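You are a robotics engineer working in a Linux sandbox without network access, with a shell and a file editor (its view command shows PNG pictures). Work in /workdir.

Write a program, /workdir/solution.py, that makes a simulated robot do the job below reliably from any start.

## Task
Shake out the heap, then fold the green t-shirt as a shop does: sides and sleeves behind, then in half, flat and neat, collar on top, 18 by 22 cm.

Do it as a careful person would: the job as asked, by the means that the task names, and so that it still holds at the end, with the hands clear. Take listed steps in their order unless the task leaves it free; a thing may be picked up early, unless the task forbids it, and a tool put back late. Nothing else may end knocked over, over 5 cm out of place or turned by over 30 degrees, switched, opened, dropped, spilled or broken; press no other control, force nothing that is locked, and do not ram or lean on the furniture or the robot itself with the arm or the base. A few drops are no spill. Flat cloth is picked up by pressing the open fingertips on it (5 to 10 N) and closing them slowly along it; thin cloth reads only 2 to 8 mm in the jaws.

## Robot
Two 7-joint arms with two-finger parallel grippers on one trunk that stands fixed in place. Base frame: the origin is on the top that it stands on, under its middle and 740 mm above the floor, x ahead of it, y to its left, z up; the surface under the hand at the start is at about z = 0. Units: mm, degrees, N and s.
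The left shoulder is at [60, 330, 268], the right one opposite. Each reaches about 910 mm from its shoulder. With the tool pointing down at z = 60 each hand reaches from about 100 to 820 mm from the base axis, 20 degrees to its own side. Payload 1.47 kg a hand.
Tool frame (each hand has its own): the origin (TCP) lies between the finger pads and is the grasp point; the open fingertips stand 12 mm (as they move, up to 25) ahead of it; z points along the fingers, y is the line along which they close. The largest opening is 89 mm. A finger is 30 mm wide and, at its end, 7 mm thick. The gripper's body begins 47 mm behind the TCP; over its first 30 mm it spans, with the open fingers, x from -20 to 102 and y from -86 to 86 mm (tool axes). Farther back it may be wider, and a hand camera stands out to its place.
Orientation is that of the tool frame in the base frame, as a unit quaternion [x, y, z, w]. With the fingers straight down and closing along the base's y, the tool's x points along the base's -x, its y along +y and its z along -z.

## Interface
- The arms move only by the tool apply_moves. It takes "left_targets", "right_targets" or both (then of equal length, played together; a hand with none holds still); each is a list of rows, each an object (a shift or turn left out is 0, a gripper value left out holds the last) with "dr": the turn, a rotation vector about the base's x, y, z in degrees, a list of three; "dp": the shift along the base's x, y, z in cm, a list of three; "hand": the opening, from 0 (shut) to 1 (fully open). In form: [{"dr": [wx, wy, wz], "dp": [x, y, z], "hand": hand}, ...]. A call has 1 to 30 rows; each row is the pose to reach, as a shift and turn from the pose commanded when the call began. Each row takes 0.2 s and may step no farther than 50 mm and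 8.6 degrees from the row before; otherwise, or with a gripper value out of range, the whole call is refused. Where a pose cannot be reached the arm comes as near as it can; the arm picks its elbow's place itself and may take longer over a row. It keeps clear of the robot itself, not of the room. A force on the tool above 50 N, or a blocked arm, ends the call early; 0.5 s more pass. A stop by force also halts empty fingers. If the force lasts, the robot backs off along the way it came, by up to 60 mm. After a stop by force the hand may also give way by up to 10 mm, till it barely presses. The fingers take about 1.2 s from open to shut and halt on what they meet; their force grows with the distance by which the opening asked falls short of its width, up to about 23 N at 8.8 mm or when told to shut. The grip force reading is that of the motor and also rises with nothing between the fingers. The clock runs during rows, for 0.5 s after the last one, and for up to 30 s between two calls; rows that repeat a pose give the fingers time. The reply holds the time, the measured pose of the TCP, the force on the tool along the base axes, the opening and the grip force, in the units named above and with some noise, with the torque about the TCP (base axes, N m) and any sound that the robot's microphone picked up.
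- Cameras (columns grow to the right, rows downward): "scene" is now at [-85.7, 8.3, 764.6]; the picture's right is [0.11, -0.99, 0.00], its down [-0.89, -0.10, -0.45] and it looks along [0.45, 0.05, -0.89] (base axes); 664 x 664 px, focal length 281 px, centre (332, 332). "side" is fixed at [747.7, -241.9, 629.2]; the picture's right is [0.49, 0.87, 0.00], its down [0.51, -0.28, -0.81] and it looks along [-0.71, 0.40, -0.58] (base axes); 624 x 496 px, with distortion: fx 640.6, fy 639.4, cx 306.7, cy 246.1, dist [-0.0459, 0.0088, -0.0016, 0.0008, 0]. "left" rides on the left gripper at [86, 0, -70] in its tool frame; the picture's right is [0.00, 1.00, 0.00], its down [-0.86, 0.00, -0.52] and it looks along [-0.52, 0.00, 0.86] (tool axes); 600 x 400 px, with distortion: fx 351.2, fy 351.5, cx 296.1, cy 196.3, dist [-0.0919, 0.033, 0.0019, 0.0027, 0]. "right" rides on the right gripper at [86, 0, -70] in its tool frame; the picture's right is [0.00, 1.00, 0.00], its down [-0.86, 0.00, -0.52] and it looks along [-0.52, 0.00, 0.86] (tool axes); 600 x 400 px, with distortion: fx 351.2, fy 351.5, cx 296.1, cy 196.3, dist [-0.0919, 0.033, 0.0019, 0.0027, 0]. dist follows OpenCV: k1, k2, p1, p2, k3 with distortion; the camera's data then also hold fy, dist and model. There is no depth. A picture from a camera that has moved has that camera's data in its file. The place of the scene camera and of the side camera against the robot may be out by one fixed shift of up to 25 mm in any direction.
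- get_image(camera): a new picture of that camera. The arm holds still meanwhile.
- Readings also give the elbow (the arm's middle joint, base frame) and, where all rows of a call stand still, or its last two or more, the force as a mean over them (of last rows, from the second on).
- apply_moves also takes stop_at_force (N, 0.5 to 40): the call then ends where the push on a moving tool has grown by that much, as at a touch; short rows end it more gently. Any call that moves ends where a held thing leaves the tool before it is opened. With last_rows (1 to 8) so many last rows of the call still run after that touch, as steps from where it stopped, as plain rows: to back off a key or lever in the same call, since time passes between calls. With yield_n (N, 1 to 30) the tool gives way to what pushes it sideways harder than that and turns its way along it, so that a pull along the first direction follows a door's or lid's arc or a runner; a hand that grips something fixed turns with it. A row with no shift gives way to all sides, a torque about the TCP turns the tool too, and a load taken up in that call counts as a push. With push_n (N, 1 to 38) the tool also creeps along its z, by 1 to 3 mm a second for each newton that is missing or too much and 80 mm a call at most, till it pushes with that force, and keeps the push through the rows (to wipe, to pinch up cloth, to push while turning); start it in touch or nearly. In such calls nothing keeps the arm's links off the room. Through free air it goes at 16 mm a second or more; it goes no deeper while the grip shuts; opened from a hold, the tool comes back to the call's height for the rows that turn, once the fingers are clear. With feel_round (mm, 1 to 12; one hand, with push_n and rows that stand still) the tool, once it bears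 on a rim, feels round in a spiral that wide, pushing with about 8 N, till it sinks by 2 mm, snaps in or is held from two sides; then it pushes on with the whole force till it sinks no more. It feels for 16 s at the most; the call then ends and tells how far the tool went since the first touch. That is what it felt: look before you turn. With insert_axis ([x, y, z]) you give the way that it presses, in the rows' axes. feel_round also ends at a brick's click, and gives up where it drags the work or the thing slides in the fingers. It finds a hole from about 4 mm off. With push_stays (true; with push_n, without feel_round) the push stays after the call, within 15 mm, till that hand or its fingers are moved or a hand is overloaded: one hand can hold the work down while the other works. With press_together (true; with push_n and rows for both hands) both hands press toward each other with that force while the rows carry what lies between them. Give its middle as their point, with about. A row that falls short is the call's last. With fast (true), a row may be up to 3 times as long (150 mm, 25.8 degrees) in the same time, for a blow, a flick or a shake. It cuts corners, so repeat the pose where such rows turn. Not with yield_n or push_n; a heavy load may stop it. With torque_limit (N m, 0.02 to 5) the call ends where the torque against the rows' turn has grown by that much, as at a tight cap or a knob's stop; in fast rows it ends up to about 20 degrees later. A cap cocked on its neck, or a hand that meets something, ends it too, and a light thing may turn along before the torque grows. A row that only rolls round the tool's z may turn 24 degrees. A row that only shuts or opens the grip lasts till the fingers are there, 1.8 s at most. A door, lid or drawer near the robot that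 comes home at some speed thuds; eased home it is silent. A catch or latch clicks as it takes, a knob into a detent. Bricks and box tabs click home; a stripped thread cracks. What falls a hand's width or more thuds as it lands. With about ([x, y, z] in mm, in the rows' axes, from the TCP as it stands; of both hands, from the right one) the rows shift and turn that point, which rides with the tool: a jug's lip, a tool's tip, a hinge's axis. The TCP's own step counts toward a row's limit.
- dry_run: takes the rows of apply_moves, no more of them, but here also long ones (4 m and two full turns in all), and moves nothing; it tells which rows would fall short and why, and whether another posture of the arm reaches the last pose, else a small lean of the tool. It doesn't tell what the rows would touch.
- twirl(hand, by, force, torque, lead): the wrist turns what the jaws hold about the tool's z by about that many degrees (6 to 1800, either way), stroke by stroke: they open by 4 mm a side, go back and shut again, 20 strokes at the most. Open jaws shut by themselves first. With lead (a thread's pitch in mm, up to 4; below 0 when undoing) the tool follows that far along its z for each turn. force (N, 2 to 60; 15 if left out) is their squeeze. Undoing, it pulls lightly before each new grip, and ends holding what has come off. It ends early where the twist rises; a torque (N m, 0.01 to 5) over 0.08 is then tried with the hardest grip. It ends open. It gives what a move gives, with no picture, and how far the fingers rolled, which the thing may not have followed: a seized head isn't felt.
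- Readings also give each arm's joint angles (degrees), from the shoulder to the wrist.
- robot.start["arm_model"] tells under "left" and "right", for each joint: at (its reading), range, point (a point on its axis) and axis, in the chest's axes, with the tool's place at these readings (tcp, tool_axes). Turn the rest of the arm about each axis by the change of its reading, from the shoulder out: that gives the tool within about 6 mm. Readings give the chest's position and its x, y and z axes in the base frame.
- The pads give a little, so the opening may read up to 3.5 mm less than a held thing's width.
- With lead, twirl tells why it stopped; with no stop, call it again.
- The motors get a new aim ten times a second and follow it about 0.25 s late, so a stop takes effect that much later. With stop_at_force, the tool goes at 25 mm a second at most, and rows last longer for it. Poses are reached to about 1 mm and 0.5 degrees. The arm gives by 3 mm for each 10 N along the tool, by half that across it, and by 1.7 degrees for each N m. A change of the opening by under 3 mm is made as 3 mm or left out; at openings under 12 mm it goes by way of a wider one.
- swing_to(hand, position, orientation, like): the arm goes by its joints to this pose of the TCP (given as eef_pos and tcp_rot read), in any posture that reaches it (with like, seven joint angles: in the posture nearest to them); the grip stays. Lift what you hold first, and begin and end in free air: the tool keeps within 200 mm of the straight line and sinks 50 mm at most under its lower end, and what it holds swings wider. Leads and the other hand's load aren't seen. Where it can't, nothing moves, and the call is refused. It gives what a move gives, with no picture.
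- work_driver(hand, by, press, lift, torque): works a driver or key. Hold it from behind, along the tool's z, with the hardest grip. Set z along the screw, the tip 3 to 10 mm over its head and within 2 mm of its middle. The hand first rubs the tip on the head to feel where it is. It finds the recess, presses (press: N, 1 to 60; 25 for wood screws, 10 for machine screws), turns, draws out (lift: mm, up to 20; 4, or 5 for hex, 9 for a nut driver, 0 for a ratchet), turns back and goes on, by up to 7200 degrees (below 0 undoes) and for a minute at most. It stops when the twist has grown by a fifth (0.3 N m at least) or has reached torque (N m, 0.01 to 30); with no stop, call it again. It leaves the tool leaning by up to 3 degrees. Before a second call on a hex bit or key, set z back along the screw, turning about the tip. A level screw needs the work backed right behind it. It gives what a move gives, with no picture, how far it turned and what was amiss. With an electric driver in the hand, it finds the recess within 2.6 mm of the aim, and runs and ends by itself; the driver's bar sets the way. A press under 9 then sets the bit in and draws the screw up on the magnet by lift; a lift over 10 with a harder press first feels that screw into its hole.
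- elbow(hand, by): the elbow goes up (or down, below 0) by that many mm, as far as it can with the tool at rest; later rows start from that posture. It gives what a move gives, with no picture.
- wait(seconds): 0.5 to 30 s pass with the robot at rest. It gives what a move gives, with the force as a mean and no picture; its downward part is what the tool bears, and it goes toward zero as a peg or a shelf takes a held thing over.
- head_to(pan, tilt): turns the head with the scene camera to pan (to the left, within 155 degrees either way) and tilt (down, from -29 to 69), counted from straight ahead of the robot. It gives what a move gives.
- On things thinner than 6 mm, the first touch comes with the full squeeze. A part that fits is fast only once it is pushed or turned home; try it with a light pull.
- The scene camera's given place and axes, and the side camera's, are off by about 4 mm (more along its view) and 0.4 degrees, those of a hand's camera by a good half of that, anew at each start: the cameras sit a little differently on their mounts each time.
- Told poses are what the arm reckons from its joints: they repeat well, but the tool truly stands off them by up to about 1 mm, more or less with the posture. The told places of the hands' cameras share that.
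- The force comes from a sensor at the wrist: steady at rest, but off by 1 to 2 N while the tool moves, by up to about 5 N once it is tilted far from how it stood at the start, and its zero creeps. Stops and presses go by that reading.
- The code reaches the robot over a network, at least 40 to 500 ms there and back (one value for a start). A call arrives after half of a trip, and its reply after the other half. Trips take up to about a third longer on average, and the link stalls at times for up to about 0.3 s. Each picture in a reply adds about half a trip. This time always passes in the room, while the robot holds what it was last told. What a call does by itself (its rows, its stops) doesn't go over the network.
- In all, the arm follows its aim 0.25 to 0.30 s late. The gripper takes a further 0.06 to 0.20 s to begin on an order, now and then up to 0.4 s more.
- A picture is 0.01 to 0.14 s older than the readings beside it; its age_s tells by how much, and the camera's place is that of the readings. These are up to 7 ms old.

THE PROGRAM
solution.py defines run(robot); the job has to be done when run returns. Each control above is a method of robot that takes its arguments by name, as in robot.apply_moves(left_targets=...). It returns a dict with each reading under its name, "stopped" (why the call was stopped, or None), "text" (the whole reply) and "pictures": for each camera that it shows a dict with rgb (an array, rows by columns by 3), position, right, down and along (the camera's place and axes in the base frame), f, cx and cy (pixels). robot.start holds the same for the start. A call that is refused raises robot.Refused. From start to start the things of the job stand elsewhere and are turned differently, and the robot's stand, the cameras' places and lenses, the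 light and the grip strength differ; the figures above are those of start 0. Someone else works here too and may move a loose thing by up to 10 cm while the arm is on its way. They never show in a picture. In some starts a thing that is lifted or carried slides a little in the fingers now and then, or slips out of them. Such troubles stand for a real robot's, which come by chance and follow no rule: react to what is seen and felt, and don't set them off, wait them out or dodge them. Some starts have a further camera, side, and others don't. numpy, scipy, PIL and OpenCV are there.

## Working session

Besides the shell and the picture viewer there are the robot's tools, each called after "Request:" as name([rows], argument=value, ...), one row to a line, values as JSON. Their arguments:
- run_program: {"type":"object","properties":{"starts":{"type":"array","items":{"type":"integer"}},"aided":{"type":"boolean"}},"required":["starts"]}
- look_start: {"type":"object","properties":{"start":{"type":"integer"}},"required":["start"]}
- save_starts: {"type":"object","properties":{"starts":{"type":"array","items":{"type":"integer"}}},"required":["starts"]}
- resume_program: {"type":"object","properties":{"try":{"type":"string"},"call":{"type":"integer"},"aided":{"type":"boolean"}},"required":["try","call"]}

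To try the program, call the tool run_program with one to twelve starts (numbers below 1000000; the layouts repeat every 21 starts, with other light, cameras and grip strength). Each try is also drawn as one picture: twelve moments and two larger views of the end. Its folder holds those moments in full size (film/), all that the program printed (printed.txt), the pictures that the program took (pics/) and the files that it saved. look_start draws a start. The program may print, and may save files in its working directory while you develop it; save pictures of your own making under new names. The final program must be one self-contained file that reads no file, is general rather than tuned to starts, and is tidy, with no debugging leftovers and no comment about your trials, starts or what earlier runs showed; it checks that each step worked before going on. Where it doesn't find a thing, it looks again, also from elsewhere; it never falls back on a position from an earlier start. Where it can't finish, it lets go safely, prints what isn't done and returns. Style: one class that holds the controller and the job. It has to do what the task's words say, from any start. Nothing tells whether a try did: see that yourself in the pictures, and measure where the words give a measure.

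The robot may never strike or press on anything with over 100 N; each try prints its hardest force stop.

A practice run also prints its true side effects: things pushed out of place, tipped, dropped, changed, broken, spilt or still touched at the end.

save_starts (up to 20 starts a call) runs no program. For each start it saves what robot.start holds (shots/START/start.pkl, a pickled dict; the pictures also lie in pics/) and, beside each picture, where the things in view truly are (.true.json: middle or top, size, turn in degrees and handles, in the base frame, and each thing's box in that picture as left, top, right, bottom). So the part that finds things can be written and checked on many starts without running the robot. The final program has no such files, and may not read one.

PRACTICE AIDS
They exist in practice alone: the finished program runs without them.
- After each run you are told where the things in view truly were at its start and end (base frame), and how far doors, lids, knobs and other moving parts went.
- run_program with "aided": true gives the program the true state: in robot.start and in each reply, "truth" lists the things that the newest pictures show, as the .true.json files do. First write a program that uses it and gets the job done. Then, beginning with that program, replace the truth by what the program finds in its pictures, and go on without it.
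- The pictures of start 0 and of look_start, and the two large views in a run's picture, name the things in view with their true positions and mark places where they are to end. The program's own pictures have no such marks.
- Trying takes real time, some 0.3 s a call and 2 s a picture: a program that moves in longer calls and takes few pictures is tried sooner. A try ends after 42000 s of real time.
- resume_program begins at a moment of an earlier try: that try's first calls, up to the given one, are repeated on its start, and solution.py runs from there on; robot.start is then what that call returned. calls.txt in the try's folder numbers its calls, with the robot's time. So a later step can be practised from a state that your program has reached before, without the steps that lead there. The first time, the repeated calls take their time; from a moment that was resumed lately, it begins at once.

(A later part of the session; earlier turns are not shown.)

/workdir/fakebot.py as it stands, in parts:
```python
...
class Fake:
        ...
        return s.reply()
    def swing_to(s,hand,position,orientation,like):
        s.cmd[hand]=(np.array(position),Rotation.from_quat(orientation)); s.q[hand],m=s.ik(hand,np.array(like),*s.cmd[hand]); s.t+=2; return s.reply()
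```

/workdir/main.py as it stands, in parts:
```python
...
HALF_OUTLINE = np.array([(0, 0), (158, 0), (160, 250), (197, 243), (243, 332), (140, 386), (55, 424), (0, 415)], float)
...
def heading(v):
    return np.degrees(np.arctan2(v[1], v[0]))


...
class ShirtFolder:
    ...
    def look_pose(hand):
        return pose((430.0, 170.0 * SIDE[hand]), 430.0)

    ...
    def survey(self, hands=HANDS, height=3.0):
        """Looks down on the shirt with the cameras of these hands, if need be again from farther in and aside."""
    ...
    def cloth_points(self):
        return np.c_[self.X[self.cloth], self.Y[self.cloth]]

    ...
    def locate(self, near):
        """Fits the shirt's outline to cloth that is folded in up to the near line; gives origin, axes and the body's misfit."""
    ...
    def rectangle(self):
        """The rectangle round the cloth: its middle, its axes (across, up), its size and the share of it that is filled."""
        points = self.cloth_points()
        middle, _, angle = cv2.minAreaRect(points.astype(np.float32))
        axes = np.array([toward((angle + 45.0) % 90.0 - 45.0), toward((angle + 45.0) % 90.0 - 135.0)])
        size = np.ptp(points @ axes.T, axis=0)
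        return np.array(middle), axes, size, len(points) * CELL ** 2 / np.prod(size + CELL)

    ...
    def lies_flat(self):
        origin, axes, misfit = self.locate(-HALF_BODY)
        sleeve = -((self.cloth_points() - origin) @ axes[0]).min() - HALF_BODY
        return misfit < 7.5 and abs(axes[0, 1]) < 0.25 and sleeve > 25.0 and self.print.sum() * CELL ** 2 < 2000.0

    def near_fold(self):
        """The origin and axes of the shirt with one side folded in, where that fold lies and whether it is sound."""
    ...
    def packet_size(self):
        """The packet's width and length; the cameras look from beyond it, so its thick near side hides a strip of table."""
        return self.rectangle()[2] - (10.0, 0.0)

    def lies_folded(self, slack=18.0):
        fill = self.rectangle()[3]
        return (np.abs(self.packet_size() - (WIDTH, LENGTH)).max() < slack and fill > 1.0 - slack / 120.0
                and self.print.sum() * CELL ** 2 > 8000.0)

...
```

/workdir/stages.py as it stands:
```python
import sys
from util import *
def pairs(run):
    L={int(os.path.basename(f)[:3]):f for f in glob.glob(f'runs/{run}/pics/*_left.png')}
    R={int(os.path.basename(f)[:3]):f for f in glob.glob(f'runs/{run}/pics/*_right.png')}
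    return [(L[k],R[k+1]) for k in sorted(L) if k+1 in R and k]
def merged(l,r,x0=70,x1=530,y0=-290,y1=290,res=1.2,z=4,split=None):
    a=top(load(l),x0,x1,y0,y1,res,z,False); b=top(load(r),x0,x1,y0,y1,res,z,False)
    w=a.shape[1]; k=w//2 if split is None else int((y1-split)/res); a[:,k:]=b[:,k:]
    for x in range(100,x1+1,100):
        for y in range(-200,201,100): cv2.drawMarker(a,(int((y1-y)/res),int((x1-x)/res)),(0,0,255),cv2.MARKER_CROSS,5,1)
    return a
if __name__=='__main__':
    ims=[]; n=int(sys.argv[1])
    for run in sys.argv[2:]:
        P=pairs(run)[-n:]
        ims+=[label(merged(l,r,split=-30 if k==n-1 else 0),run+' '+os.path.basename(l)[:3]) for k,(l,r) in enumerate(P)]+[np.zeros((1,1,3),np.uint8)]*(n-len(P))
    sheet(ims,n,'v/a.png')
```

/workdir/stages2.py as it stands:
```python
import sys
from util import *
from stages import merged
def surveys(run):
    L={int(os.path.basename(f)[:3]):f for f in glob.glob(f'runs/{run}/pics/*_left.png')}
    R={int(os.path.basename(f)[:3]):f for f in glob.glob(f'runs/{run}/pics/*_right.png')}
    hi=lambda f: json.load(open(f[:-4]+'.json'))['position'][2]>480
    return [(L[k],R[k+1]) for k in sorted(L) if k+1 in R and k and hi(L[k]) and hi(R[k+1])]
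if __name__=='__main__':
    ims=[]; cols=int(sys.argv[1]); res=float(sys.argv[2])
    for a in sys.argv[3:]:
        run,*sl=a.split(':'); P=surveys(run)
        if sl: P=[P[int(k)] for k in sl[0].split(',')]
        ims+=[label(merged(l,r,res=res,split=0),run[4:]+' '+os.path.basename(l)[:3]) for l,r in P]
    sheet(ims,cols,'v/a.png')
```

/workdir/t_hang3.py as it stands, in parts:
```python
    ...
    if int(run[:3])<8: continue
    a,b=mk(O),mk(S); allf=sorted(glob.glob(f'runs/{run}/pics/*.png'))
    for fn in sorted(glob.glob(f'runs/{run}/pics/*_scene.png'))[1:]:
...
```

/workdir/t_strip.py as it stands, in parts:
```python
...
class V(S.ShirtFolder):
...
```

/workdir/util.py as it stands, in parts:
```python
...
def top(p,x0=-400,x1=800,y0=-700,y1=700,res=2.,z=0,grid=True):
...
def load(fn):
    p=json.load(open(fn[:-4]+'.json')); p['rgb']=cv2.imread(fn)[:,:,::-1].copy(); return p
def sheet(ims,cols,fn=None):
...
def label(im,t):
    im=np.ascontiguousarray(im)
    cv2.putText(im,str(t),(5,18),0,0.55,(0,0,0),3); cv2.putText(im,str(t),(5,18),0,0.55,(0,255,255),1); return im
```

View /workdir/v/t423.png

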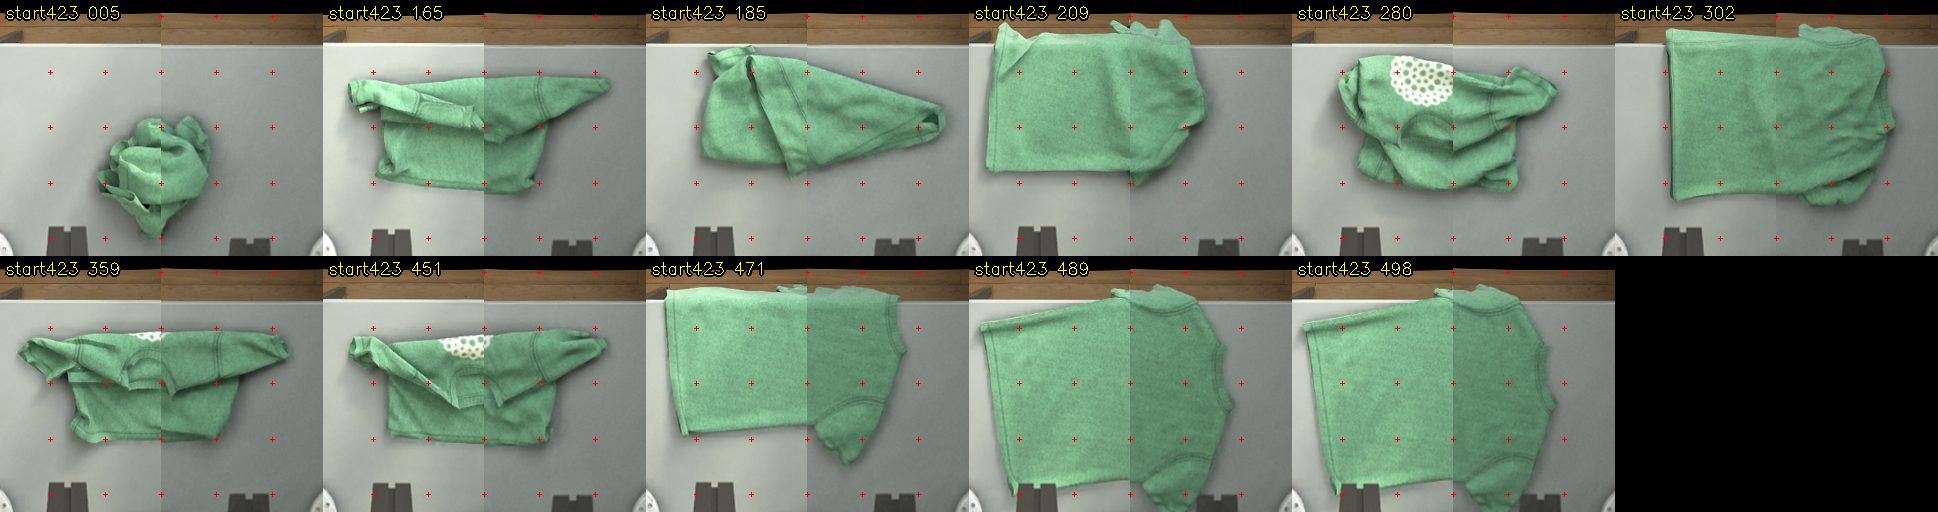

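View /workdir/v/s423.png

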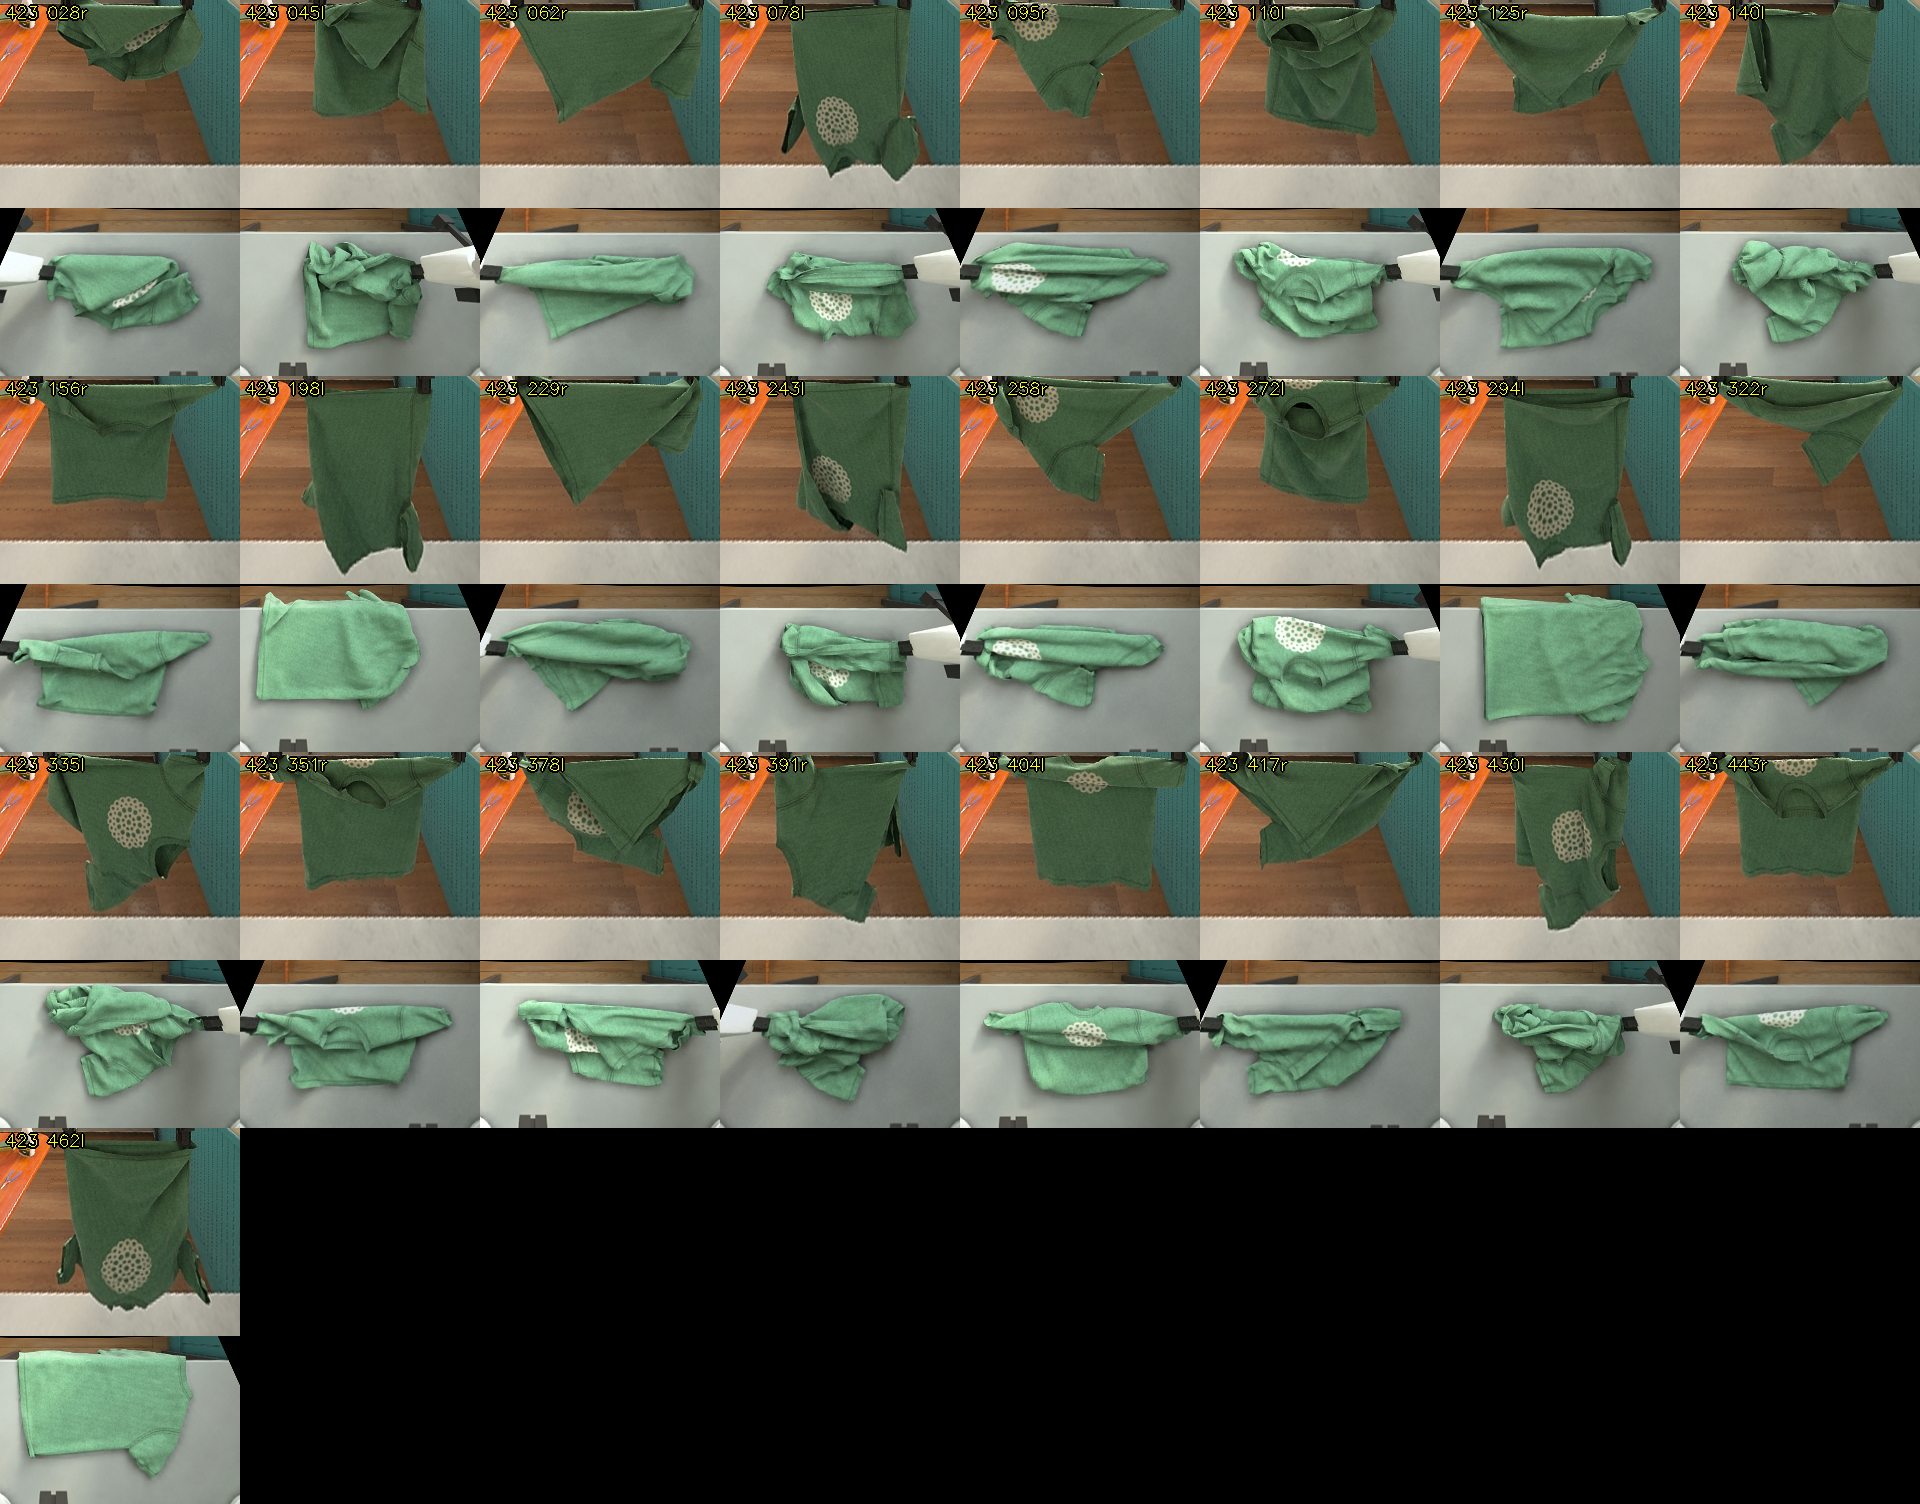

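View /workdir/v/t421.png

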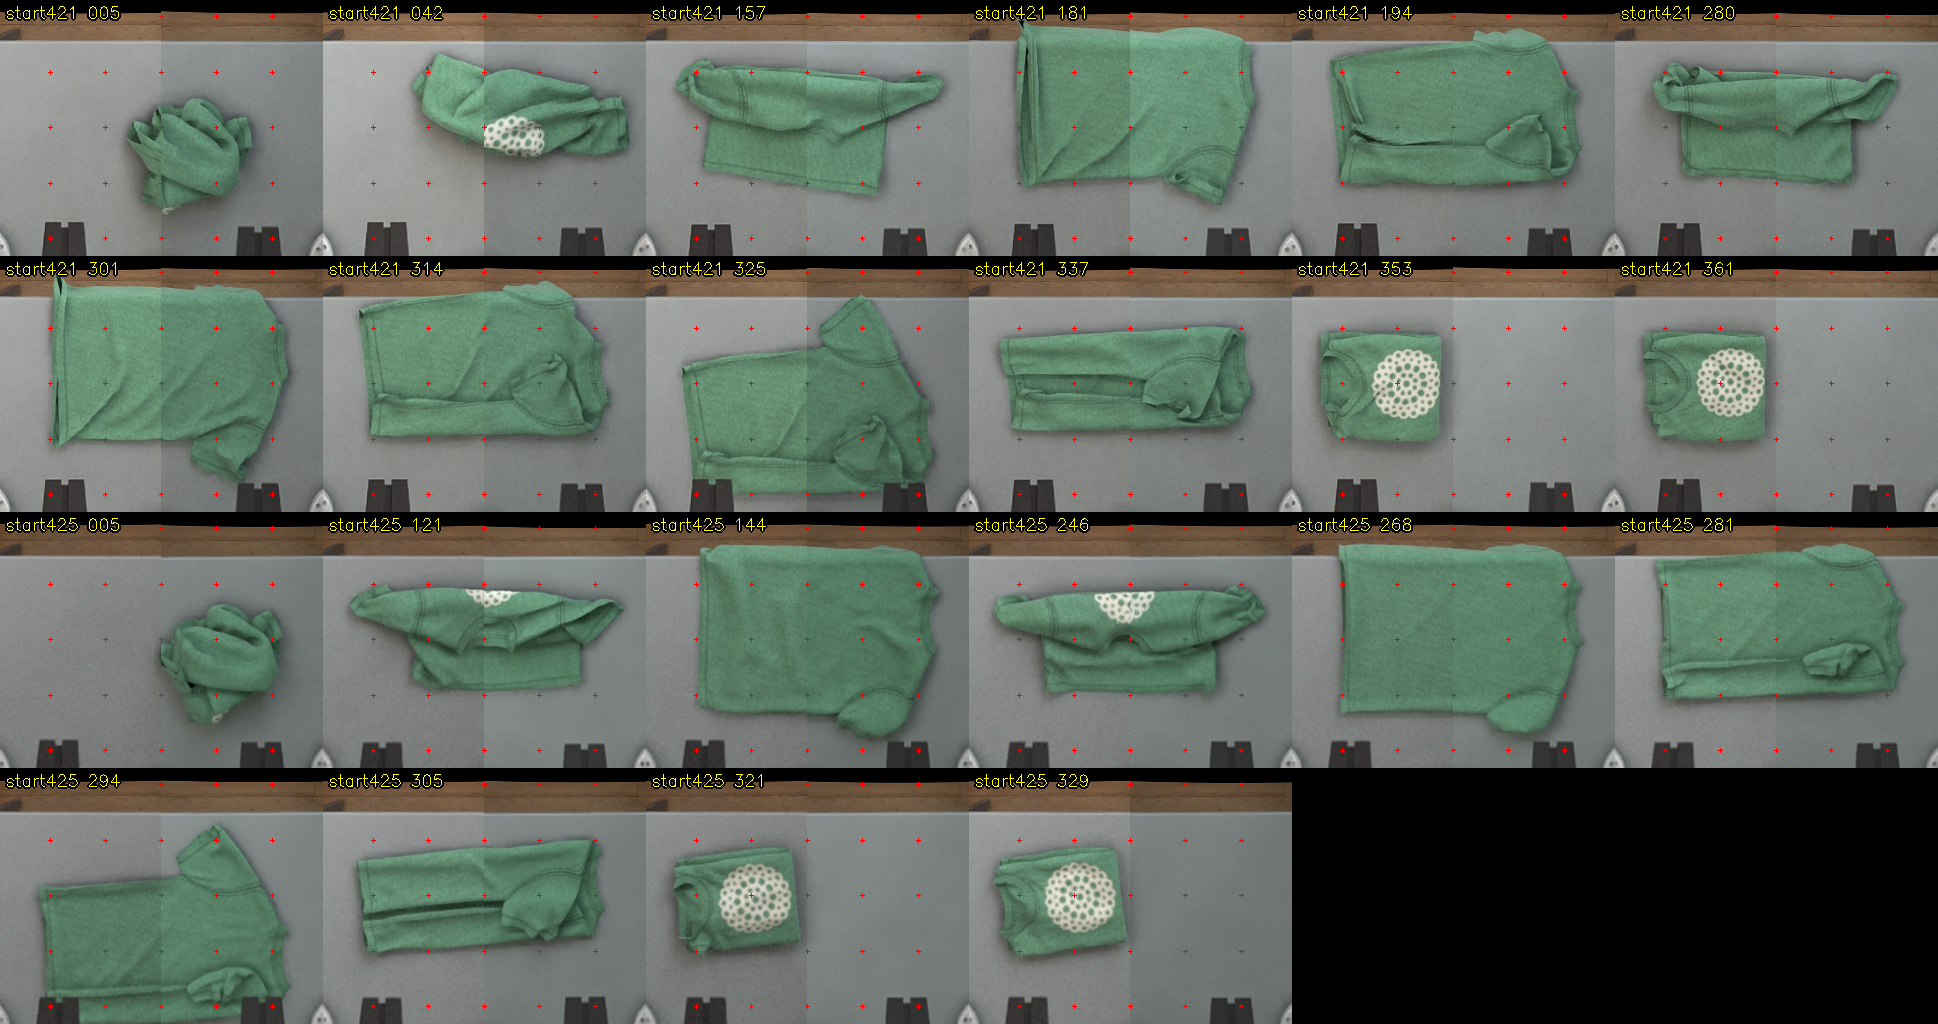

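```bash
cd /workdir && for r in 015_start298 016_start423 016_start426 016_start434 016_start421; do echo == $r; grep -n -i -B4 -A1 'stop\|left the' runs/$r/calls.txt | head -20; done; head -c 600 runs/016_start426/printed.txt; ls runs/016_start425/pics | sed -n 55,80p | tr '\n' ' '; python stages2.py 6 1.8 016_start426 016_start428 016_start431:-7,-6,-5,-4,-3,-2 016_start430:-6,-5,-4,-3,-2,-1
```

```text
== 015_start298
== 016_start423
== 016_start426
== 016_start434
== 016_start421
Trouble in shaking out: stopped in row 4 (left hand): the held thing left the tool; the commanded pose is now the measured one.
Shaking out did not work; beginning anew.
Patting flat did not work; beginning anew.
The shirt is folded: 182 by 213 mm.
149_right.json 149_right.png 156_left.json 156_left.png 158_right.json 158_right.png 169_left.json 169_left.png 178_scene.json 178_scene.png 183_right.json 183_right.png 193_scene.json 193_scene.png 198_left.json 198_left.png 208_scene.json 208_scene.png 214_right.json 214_right.png 223_scene.json 223_scene.png 228_left.json 228_left.png 238_scene.json 238_scene.png 
```

View /workdir/v/a.png

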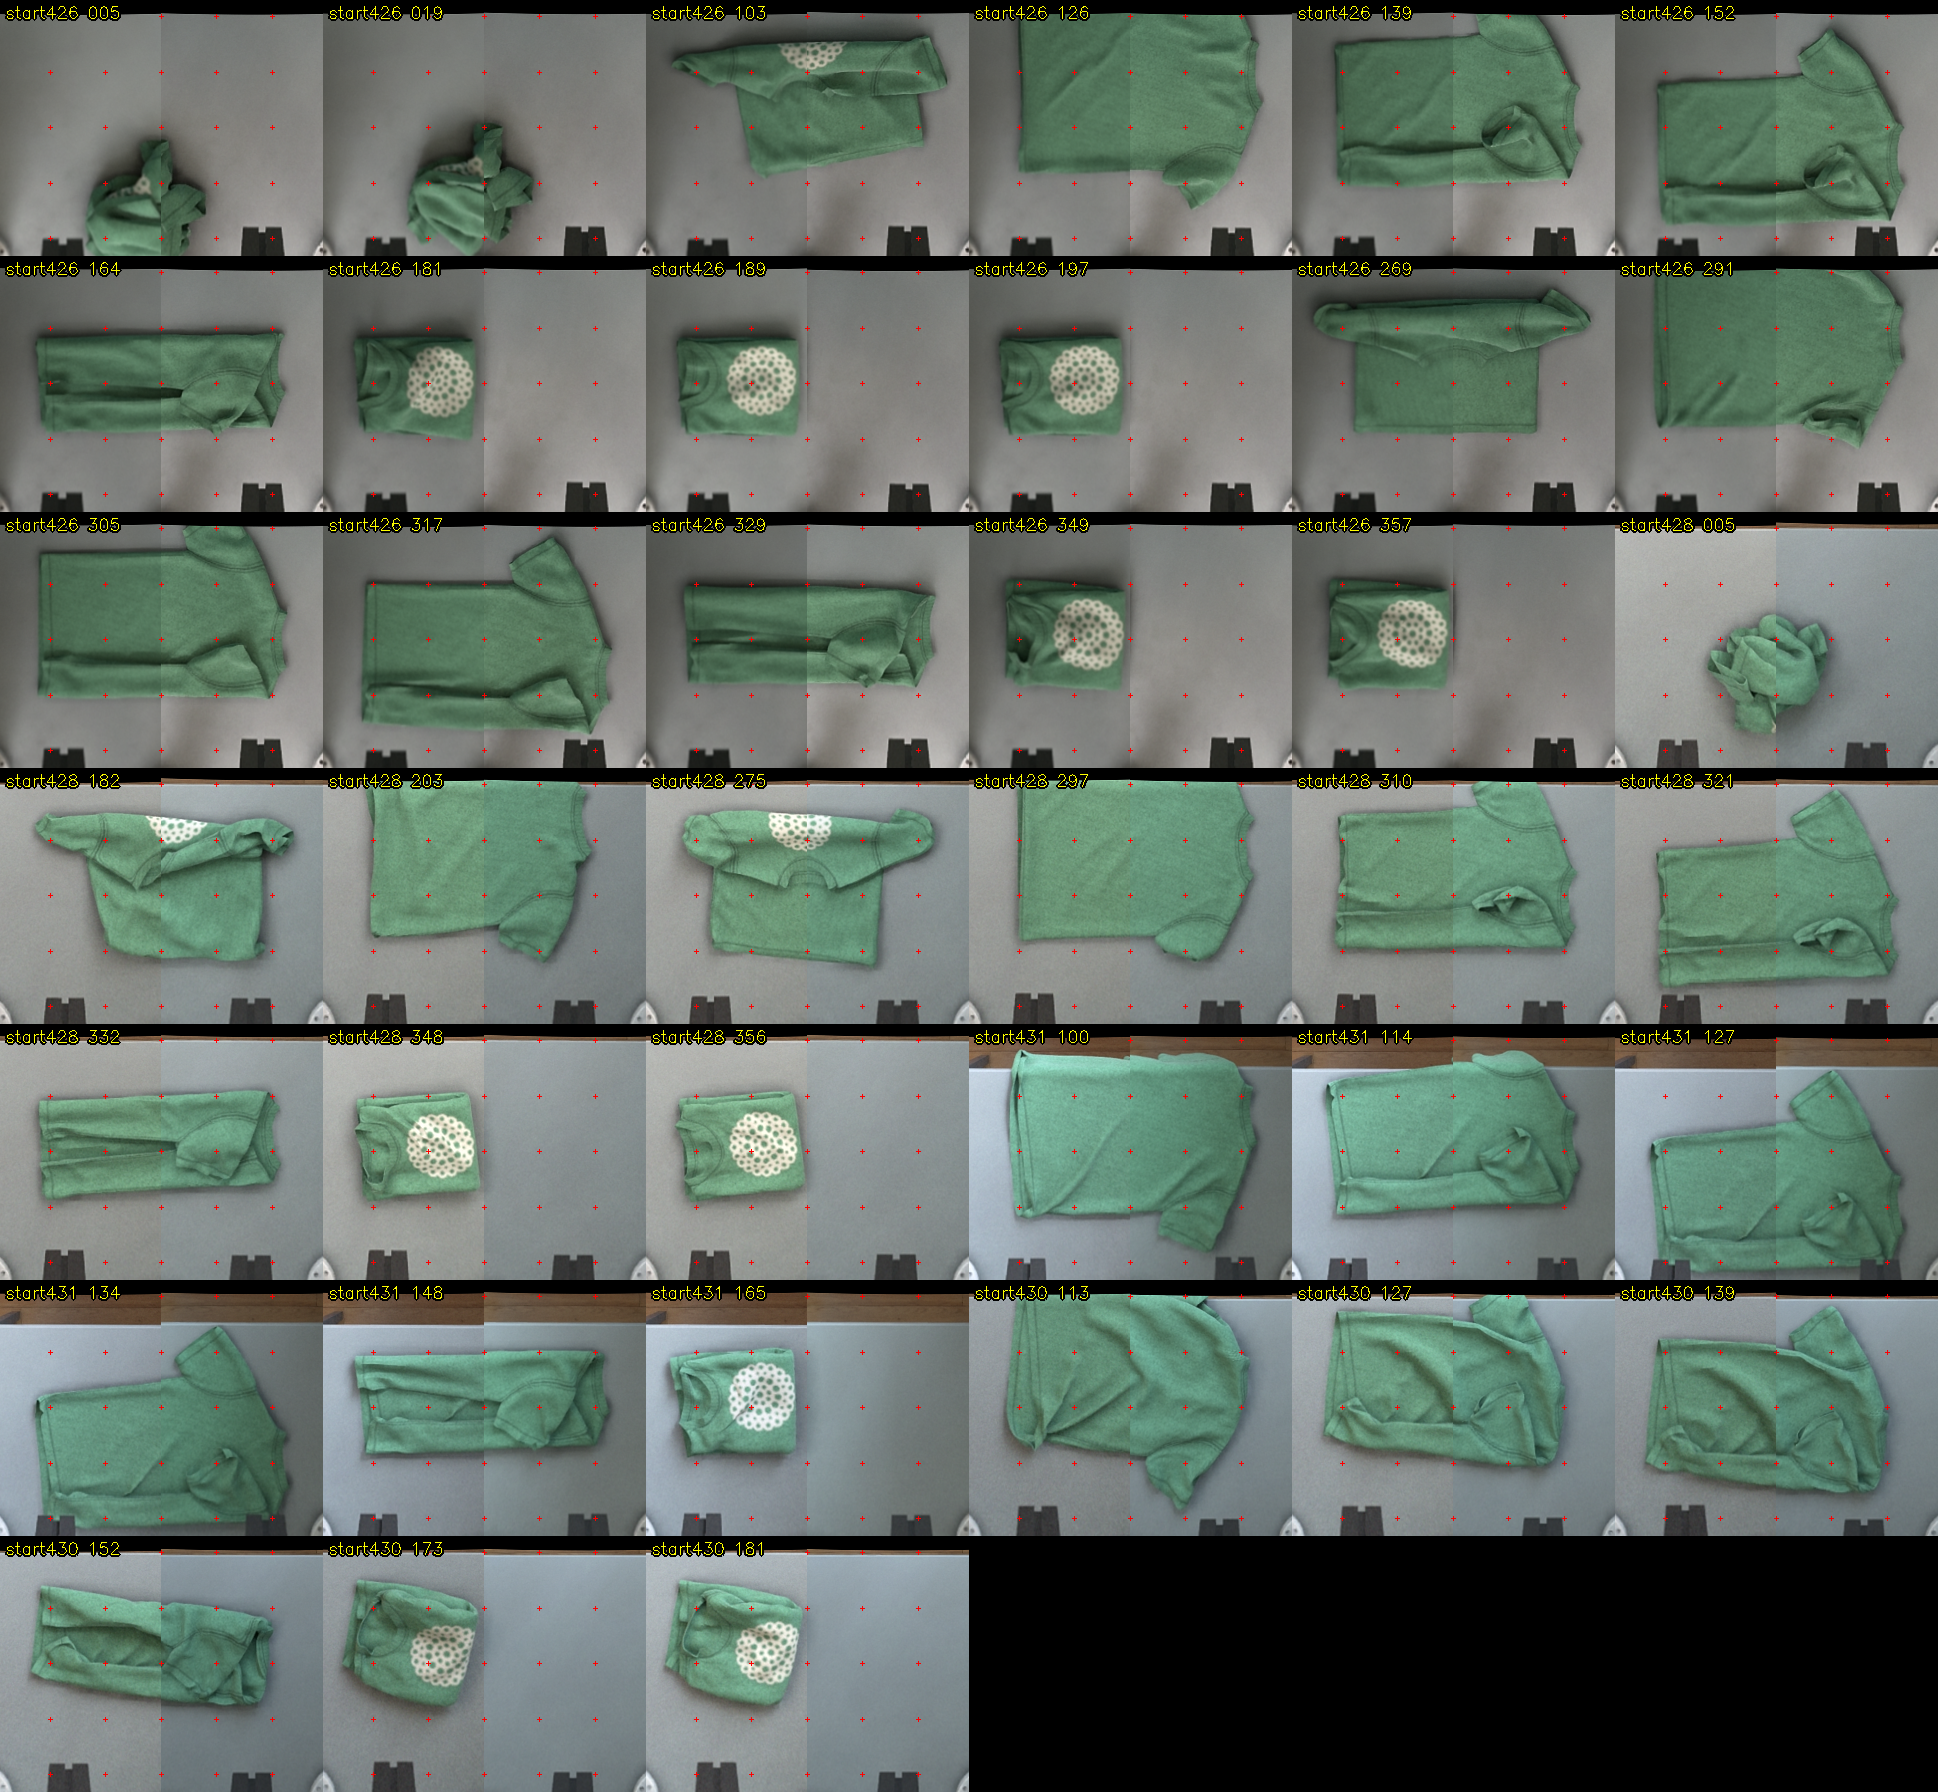

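```bash
cd /workdir && cat > t_why.py <<'E'
from t_strip import *
from stages2 import surveys
def lk(f,run,n,h=3.):
    R=sorted(int(os.path.basename(x)[:3]) for x in glob.glob(f'runs/{run}/pics/*_right.png')); m=min(k for k in R if k>n)
    f.files={'left':f'runs/{run}/pics/{n:03d}_left.png','right':f'runs/{run}/pics/{m:03d}_right.png'}; f.survey(height=h)
def first(run):
    f=V(Fake(0)); f.aim={h:f.look_pose(h) for h in S.HANDS}; lk(f,run,int(os.path.basename(surveys(run)[0][0])[:3])); return f
def show(f,t,extra=None):
    im=top(load(f.files['left']),f.X[0,0]-2,f.X[-1,0],f.Y[0,0]-2,f.Y[0,-1],2.,4,False); im2=top(load(f.files['right']),f.X[0,0]-2,f.X[-1,0],f.Y[0,0]-2,f.Y[0,-1],2.,4,False); im[:,240:]=im2[:,240:]
    c=f.cloth[::-1,::-1].astype(np.uint8); cv2.drawContours(im,cv2.findContours(c,cv2.RETR_EXTERNAL,cv2.CHAIN_APPROX_NONE)[0],-1,(0,0,255),1)
    c=f.print[::-1,::-1].astype(np.uint8); cv2.drawContours(im,cv2.findContours(c,cv2.RETR_EXTERNAL,cv2.CHAIN_APPROX_NONE)[0],-1,(255,0,0),1)
    if extra is not None: cv2.polylines(im,[np.round(np.c_[(f.Y[0,-1]-extra[:,1])/2,(f.X[-1,0]-extra[:,0])/2]).astype(np.int32)],True,(0,255,255),1)
    return label(im[40:290,90:390],t)
WH=np.vstack([S.HALF_OUTLINE,S.HALF_OUTLINE[-2:0:-1]*(-1,1)])
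def flat(f):
    o,ax,mis=f.locate(-S.HALF_BODY); sl=-((f.cloth_points()-o)@ax[0]).min()-S.HALF_BODY
    return 'flat %s mis %.1f turn %.0f sleeve %.0f o %s'%(f.lies_flat(),mis,S.heading(ax[0]),sl,o),o+WH@ax
def near(f):
    o0,ax0,mis=f.locate(-90.); o,ax,e,ok=f.near_fold(); beyond=e-((f.cloth_points()-o)@ax[0]).min()
    return 'near %s mis %.1f edge %.0f slope %.3f beyond %.0f'%(ok,mis,e,np.radians(S.heading(ax[0])-S.heading(ax0[0])),beyond),o0+WH@ax0
def packet(f): return 'packet %s size %s fill %.2f print %d'%(f.lies_folded(),f.packet_size(),f.rectangle()[3],f.print.sum()*4),None
if __name__=='__main__':
    ims=[]
    for run,n,fn,h in (('016_start426',181,packet,12),('016_start426',189,packet,12),('016_start426',197,packet,12),('016_start426',357,packet,12),('016_start428',203,flat,3),('016_start421',181,flat,3),('016_start421',194,near,3),('016_start425',144,flat,3),('016_start425',156,near,3),('016_start431',127,near,3),('016_start431',134,near,3),('015_start303',197,near,3),('015_start303',209,near,3),('016_start423',471,flat,3),('016_start423',489,flat,3),('016_start430',113,flat,3),('016_start430',127,near,3),('015_start313',112,flat,3)):
        f=first(run); lk(f,run,n,h); t,e=fn(f); print(run,n,t); ims.append(show(f,run[9:]+' %d'%n,e))
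    sheet(ims,6,'v/a.png')
E
python t_why.py
```

```text
016_start426 181 packet True size [170. 209.] fill 0.89 print 13048
016_start426 189 packet False size [162. 210.] fill 0.93 print 12396
016_start426 197 packet False size [162. 210.] fill 0.94 print 12692
016_start426 357 packet True size [182. 213.] fill 0.90 print 12460
016_start428 203 flat False mis 11.9 turn 6 sleeve 72 o [380. 219.]
016_start421 181 flat True mis 2.7 turn 3 sleeve 54 o [359. 204.]
016_start421 194 near False mis 4.1 edge -95 slope -0.114 beyond 1
016_start425 144 flat True mis 2.5 turn -0 sleeve 43 o [327. 195.]
016_start425 156 near False mis 3.7 edge -110 slope 0.037 beyond 2
016_start431 127 near False mis 2.3 edge -97 slope -0.090 beyond 2
016_start431 134 near False mis 2.4 edge -96 slope -0.097 beyond 4
015_start303 197 near True mis 3.9 edge -83 slope 0.053 beyond 3
015_start303 209 near False mis 3.8 edge -84 slope 0.083 beyond 5
016_start423 471 flat True mis 2.4 turn 6 sleeve 81 o [363. 252.]
016_start423 489 flat True mis 3.5 turn 8 sleeve 82 o [253. 246.]
016_start430 113 flat True mis 7.4 turn -7 sleeve 84 o [402. 212.]
016_start430 127 near True mis 3.0 edge -85 slope -0.027 beyond 2
015_start313 112 flat True mis 6.0 turn -2 sleeve 44 o [385. 200.]
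```

View /workdir/v/a.png

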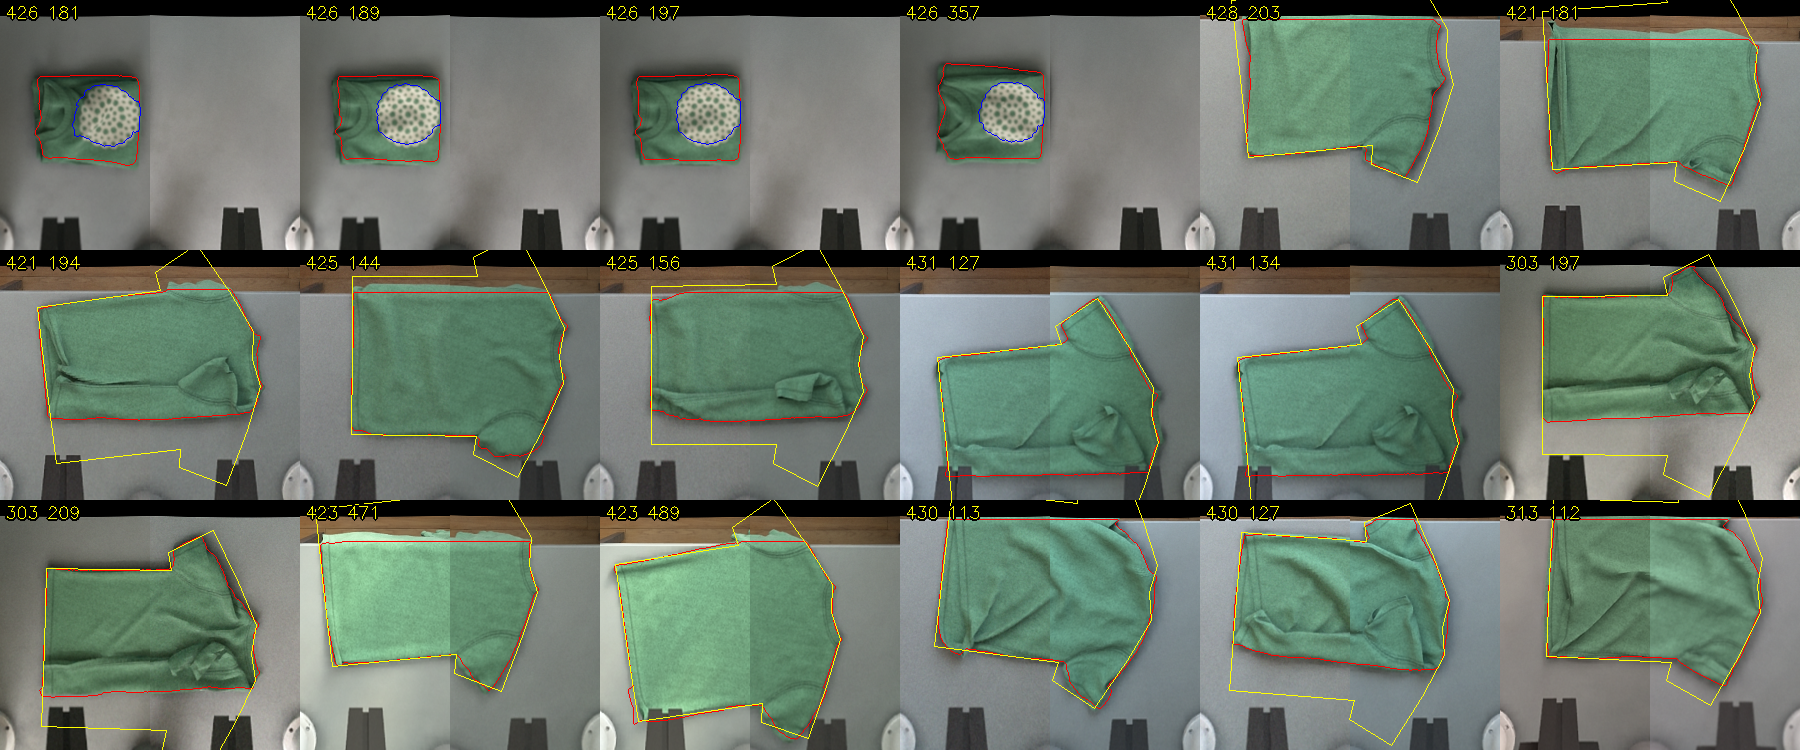

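```bash
cd /workdir && cat > t_tab.py <<'E'
from t_why import *
def pairs(run):
    fs=sorted(glob.glob(f'runs/{run}/pics/*.png')); hi=lambda f: json.load(open(f[:-4]+'.json'))['position'][2]>480
    return [int(os.path.basename(a)[:3]) for a,b in zip(fs,fs[1:]) if a.endswith('left.png') and b.endswith('right.png') and hi(a) and hi(b)]
for run in sorted(os.listdir('runs')):
    if int(run[:3])<15 or run.endswith('423'): continue
    P=pairs(run); f=first(run); out=[]
    lk(f,run,P[-6]); t=flat(f)[0]; k=-6
    if 'False' in t and run.endswith('431'): k=-7; lk(f,run,P[k]); t=flat(f)[0]
    if run.endswith('431'): k=-7; lk(f,run,P[k]); t=flat(f)[0]
    out.append(t)
    lk(f,run,P[k+1]); out.append(near(f)[0][5:]); lk(f,run,P[-4]); out.append(near(f)[0][5:])
    lk(f,run,P[-3],10.); r=f.rectangle(); out.append('strip %s %.2f'%(r[2],r[3])); lk(f,run,P[-1],12.); out.append(packet(f)[0][12:])
    print(run[9:],round(f.table_end),' | '.join(out).replace('True ','').replace('beyond','b'))
E
python t_tab.py; cat fakebot.py
```

```text
298 455 flat mis 2.2 turn 1 sleeve 50 o [330. 200.] | mis 3.2 edge -82 slope 0.036 b 7 | mis 4.3 edge -91 slope -0.010 b 3 | strip [178. 436.] 0.93 | size [177. 214.] fill 0.94 print 12872
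301 501 flat mis 2.8 turn 0 sleeve 62 o [376. 193.] | mis 3.1 edge -97 slope -0.043 b 4 | mis 3.6 edge -97 slope -0.048 b 3 | strip [177. 435.] 0.94 | size [177. 218.] fill 0.93 print 12064
303 507 flat mis 2.7 turn 2 sleeve 51 o [375. 194.] | mis 3.2 edge -93 slope 0.032 b 2 | mis 3.1 edge -91 slope 0.052 b 2 | strip [184. 433.] 0.93 | size [192. 214.] fill 0.90 print 12940
307 503 flat mis 3.8 turn 4 sleeve 84 o [385. 201.] | mis 3.5 edge -89 slope -0.032 b 2 | mis 2.5 edge -88 slope -0.032 b 5 | strip [177. 433.] 0.91 | size [183. 213.] fill 0.89 print 11168
309 459 flat mis 3.1 turn 1 sleeve 50 o [337. 200.] | mis 2.3 edge -87 slope 0.031 b 2 | mis 3.3 edge -89 slope 0.014 b 3 | strip [173. 430.] 0.93 | size [176. 222.] fill 0.91 print 12384
313 501 flat mis 6.0 turn -2 sleeve 44 o [385. 200.] | mis 3.8 edge -82 slope 0.025 b 1 | mis 3.3 edge -85 slope 0.021 b 2 | strip [184. 418.] 0.93 | size [196. 218.] fill 0.88 print 11492
420 499 flat mis 1.7 turn -0 sleeve 42 o [373. 187.] | mis 2.7 edge -94 slope -0.014 b 7 | mis 3.1 edge -92 slope -0.057 b 9 | strip [174. 431.] 0.93 | size [169. 213.] fill 0.93 print 12640
421 461 flat mis 2.8 turn 0 sleeve 73 o [357. 197.] | mis 3.9 edge -92 slope -0.056 b 7 | mis 3.7 edge -98 slope -0.034 b 4 | strip [176. 443.] 0.91 | size [184. 216.] fill 0.92 print 13200
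422 505 flat mis 3.6 turn -1 sleeve 40 o [389. 193.] | mis 2.6 edge -92 slope -0.026 b 1 | mis 3.2 edge -90 slope -0.027 b 7 | strip [180. 434.] 0.93 | size [185. 213.] fill 0.92 print 11956
425 455 flat mis 2.7 turn 1 sleeve 41 o [327. 199.] | mis 3.4 edge -103 slope -0.014 b 4 | mis 5.1 edge -98 slope -0.007 b 5 | strip [172. 436.] 0.93 | size [167. 219.] fill 0.92 print 14144
426 505 flat mis 2.9 turn 0 sleeve 42 o [386. 209.] | mis 2.8 edge -100 slope -0.024 b 4 | mis 3.2 edge -101 slope -0.039 b 3 | strip [177. 437.] 0.90 | size [182. 213.] fill 0.90 print 12460
428 501 flat mis 2.2 turn 2 sleeve 47 o [380. 204.] | mis 3.1 edge -84 slope 0.027 b 5 | mis 3.0 edge -86 slope 0.017 b 4 | strip [175. 429.] 0.92 | size [172. 217.] fill 0.91 print 12980
430 501 flat mis 7.4 turn -7 sleeve 84 o [402. 212.] | mis 3.0 edge -85 slope -0.027 b 2 | mis 3.2 edge -89 slope -0.030 b 2 | strip [173. 424.] 0.92 | size [189. 223.] fill 0.87 print 9812
431 455 flat mis 2.9 turn 2 sleeve 83 o [344. 210.] | mis 2.4 edge -92 slope -0.058 b 5 | False mis 2.4 edge -96 slope -0.097 b 4 | strip [172. 438.] 0.91 | size [173. 213.] fill 0.91 print 12136
432 499 flat mis 3.5 turn -2 sleeve 53 o [372. 186.] | mis 4.4 edge -103 slope 0.022 b 3 | mis 4.5 edge -100 slope 0.015 b 4 | strip [168. 438.] 0.93 | size [169. 222.] fill 0.90 print 12756
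434 505 flat mis 3.4 turn 1 sleeve 54 o [381. 206.] | mis 2.4 edge -86 slope 0.020 b 4 | mis 2.4 edge -86 slope -0.008 b 2 | strip [186. 432.] 0.92 | size [186. 208.] fill 0.91 print 11036
440 509 flat mis 3.4 turn -3 sleeve 42 o [398. 222.] | mis 2.7 edge -87 slope -0.053 b 4 | mis 3.2 edge -89 slope -0.028 b 2 | strip [178. 439.] 0.91 | size [186. 222.] fill 0.91 print 12944
"""Kinematic stand-in for the robot: checks row limits and plays min-norm IK."""
import pickle,numpy as np
from scipy.spatial.transform import Rotation
import solution as S
class Fake:
    class Refused(Exception): pass
    def __init__(s,n):
        s.start=pickle.load(open(f'/workdir/shots/{n}/start.pkl','rb'))
        s.c=S.ShirtFolder(s); s.q={h:s.c.joints(h) for h in S.HANDS}; s.t=0; s.w={h:89. for h in S.HANDS}; s.calls=0; s.span=400
        s.cmd={h:(np.array(s.start[h+'_eef_pos']),Rotation.from_quat(s.start[h+'_tcp_rot'])) for h in S.HANDS}
        s.worst=dict(miss=0,room=99,arms=999)
    def reply(s,stopped=None):
        r=dict(s.start); r['time_s']=s.t; r['stopped']=stopped; r['text']='time'; r['truth']=None; s.calls+=1
        for h in S.HANDS:
            t,R,p,a=s.c.forward(h,s.q[h][None]); r[h+'_eef_pos']=t[0].tolist(); r[h+'_tcp_rot']=Rotation.from_matrix(R[0]).as_quat().tolist()
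            r[h+'_joint angles']=s.q[h].tolist(); r[h+'_elbow']=p[0,3].tolist(); r[h+'_gripper_width']=max(s.w[h],4.); r[h+'_contact_force']=[0,0,0]
        return r
    def ik(s,h,q,tcp,turn):
        f=S.tool_frame; S.tool_frame=lambda p:(tcp,turn)
        try: q,m=s.c.solve(h,q[None],None)
        finally: S.tool_frame=f
        return q[0],m[0]
    def apply_moves(s,left_targets=None,right_targets=None,fast=False,stop_at_force=None,**k):
        T={h:t for h,t in (('left',left_targets),('right',right_targets)) if t}; n=len(next(iter(T.values()))); assert 0<n<=30 and all(len(t)==n for t in T.values())
        base=dict(s.cmd); w=s.worst
        for i in range(n):
            for h,t in T.items():
                tcp=base[h][0]+10*np.array(t[i]['dp']); turn=Rotation.from_rotvec(t[i].get('dr',[0,0,0]),degrees=True)*base[h][1]
                d=np.linalg.norm(tcp-s.cmd[h][0]); a=np.degrees((turn*s.cmd[h][1].inv()).magnitude()); m=3 if fast else 1
                assert d<=50*m and a<=8.6*m, f'row {i} {h} {d} {a}'
                s.q[h],_=s.ik(h,s.q[h],(tcp+s.cmd[h][0])/2,Rotation.concatenate([turn,s.cmd[h][1]]).mean()); s.cmd[h]=(tcp,turn); s.q[h],miss=s.ik(h,s.q[h],tcp,turn); s.w[h]=t[i]['hand']*89
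                w['miss']=max(w['miss'],miss); w['room']=min(w['room'],s.c.room(h,s.q[h][None])[0])
            w['arms']=min(w['arms'],s.c.clearance(*[s.c.body(h,s.q[h][None]) for h in S.HANDS])[0])
            s.t+=0.4 if stop_at_force else 0.2
            if stop_at_force and np.linalg.norm(s.cmd['left'][0]-s.cmd['right'][0])>s.span: s.t+=.7; return s.reply('force')
        s.t+=0.7
        return s.reply()
    def swing_to(s,hand,position,orientation,like):
        s.cmd[hand]=(np.array(position),Rotation.from_quat(orientation)); s.q[hand],m=s.ik(hand,np.array(like),*s.cmd[hand]); s.t+=2; return s.reply()
```

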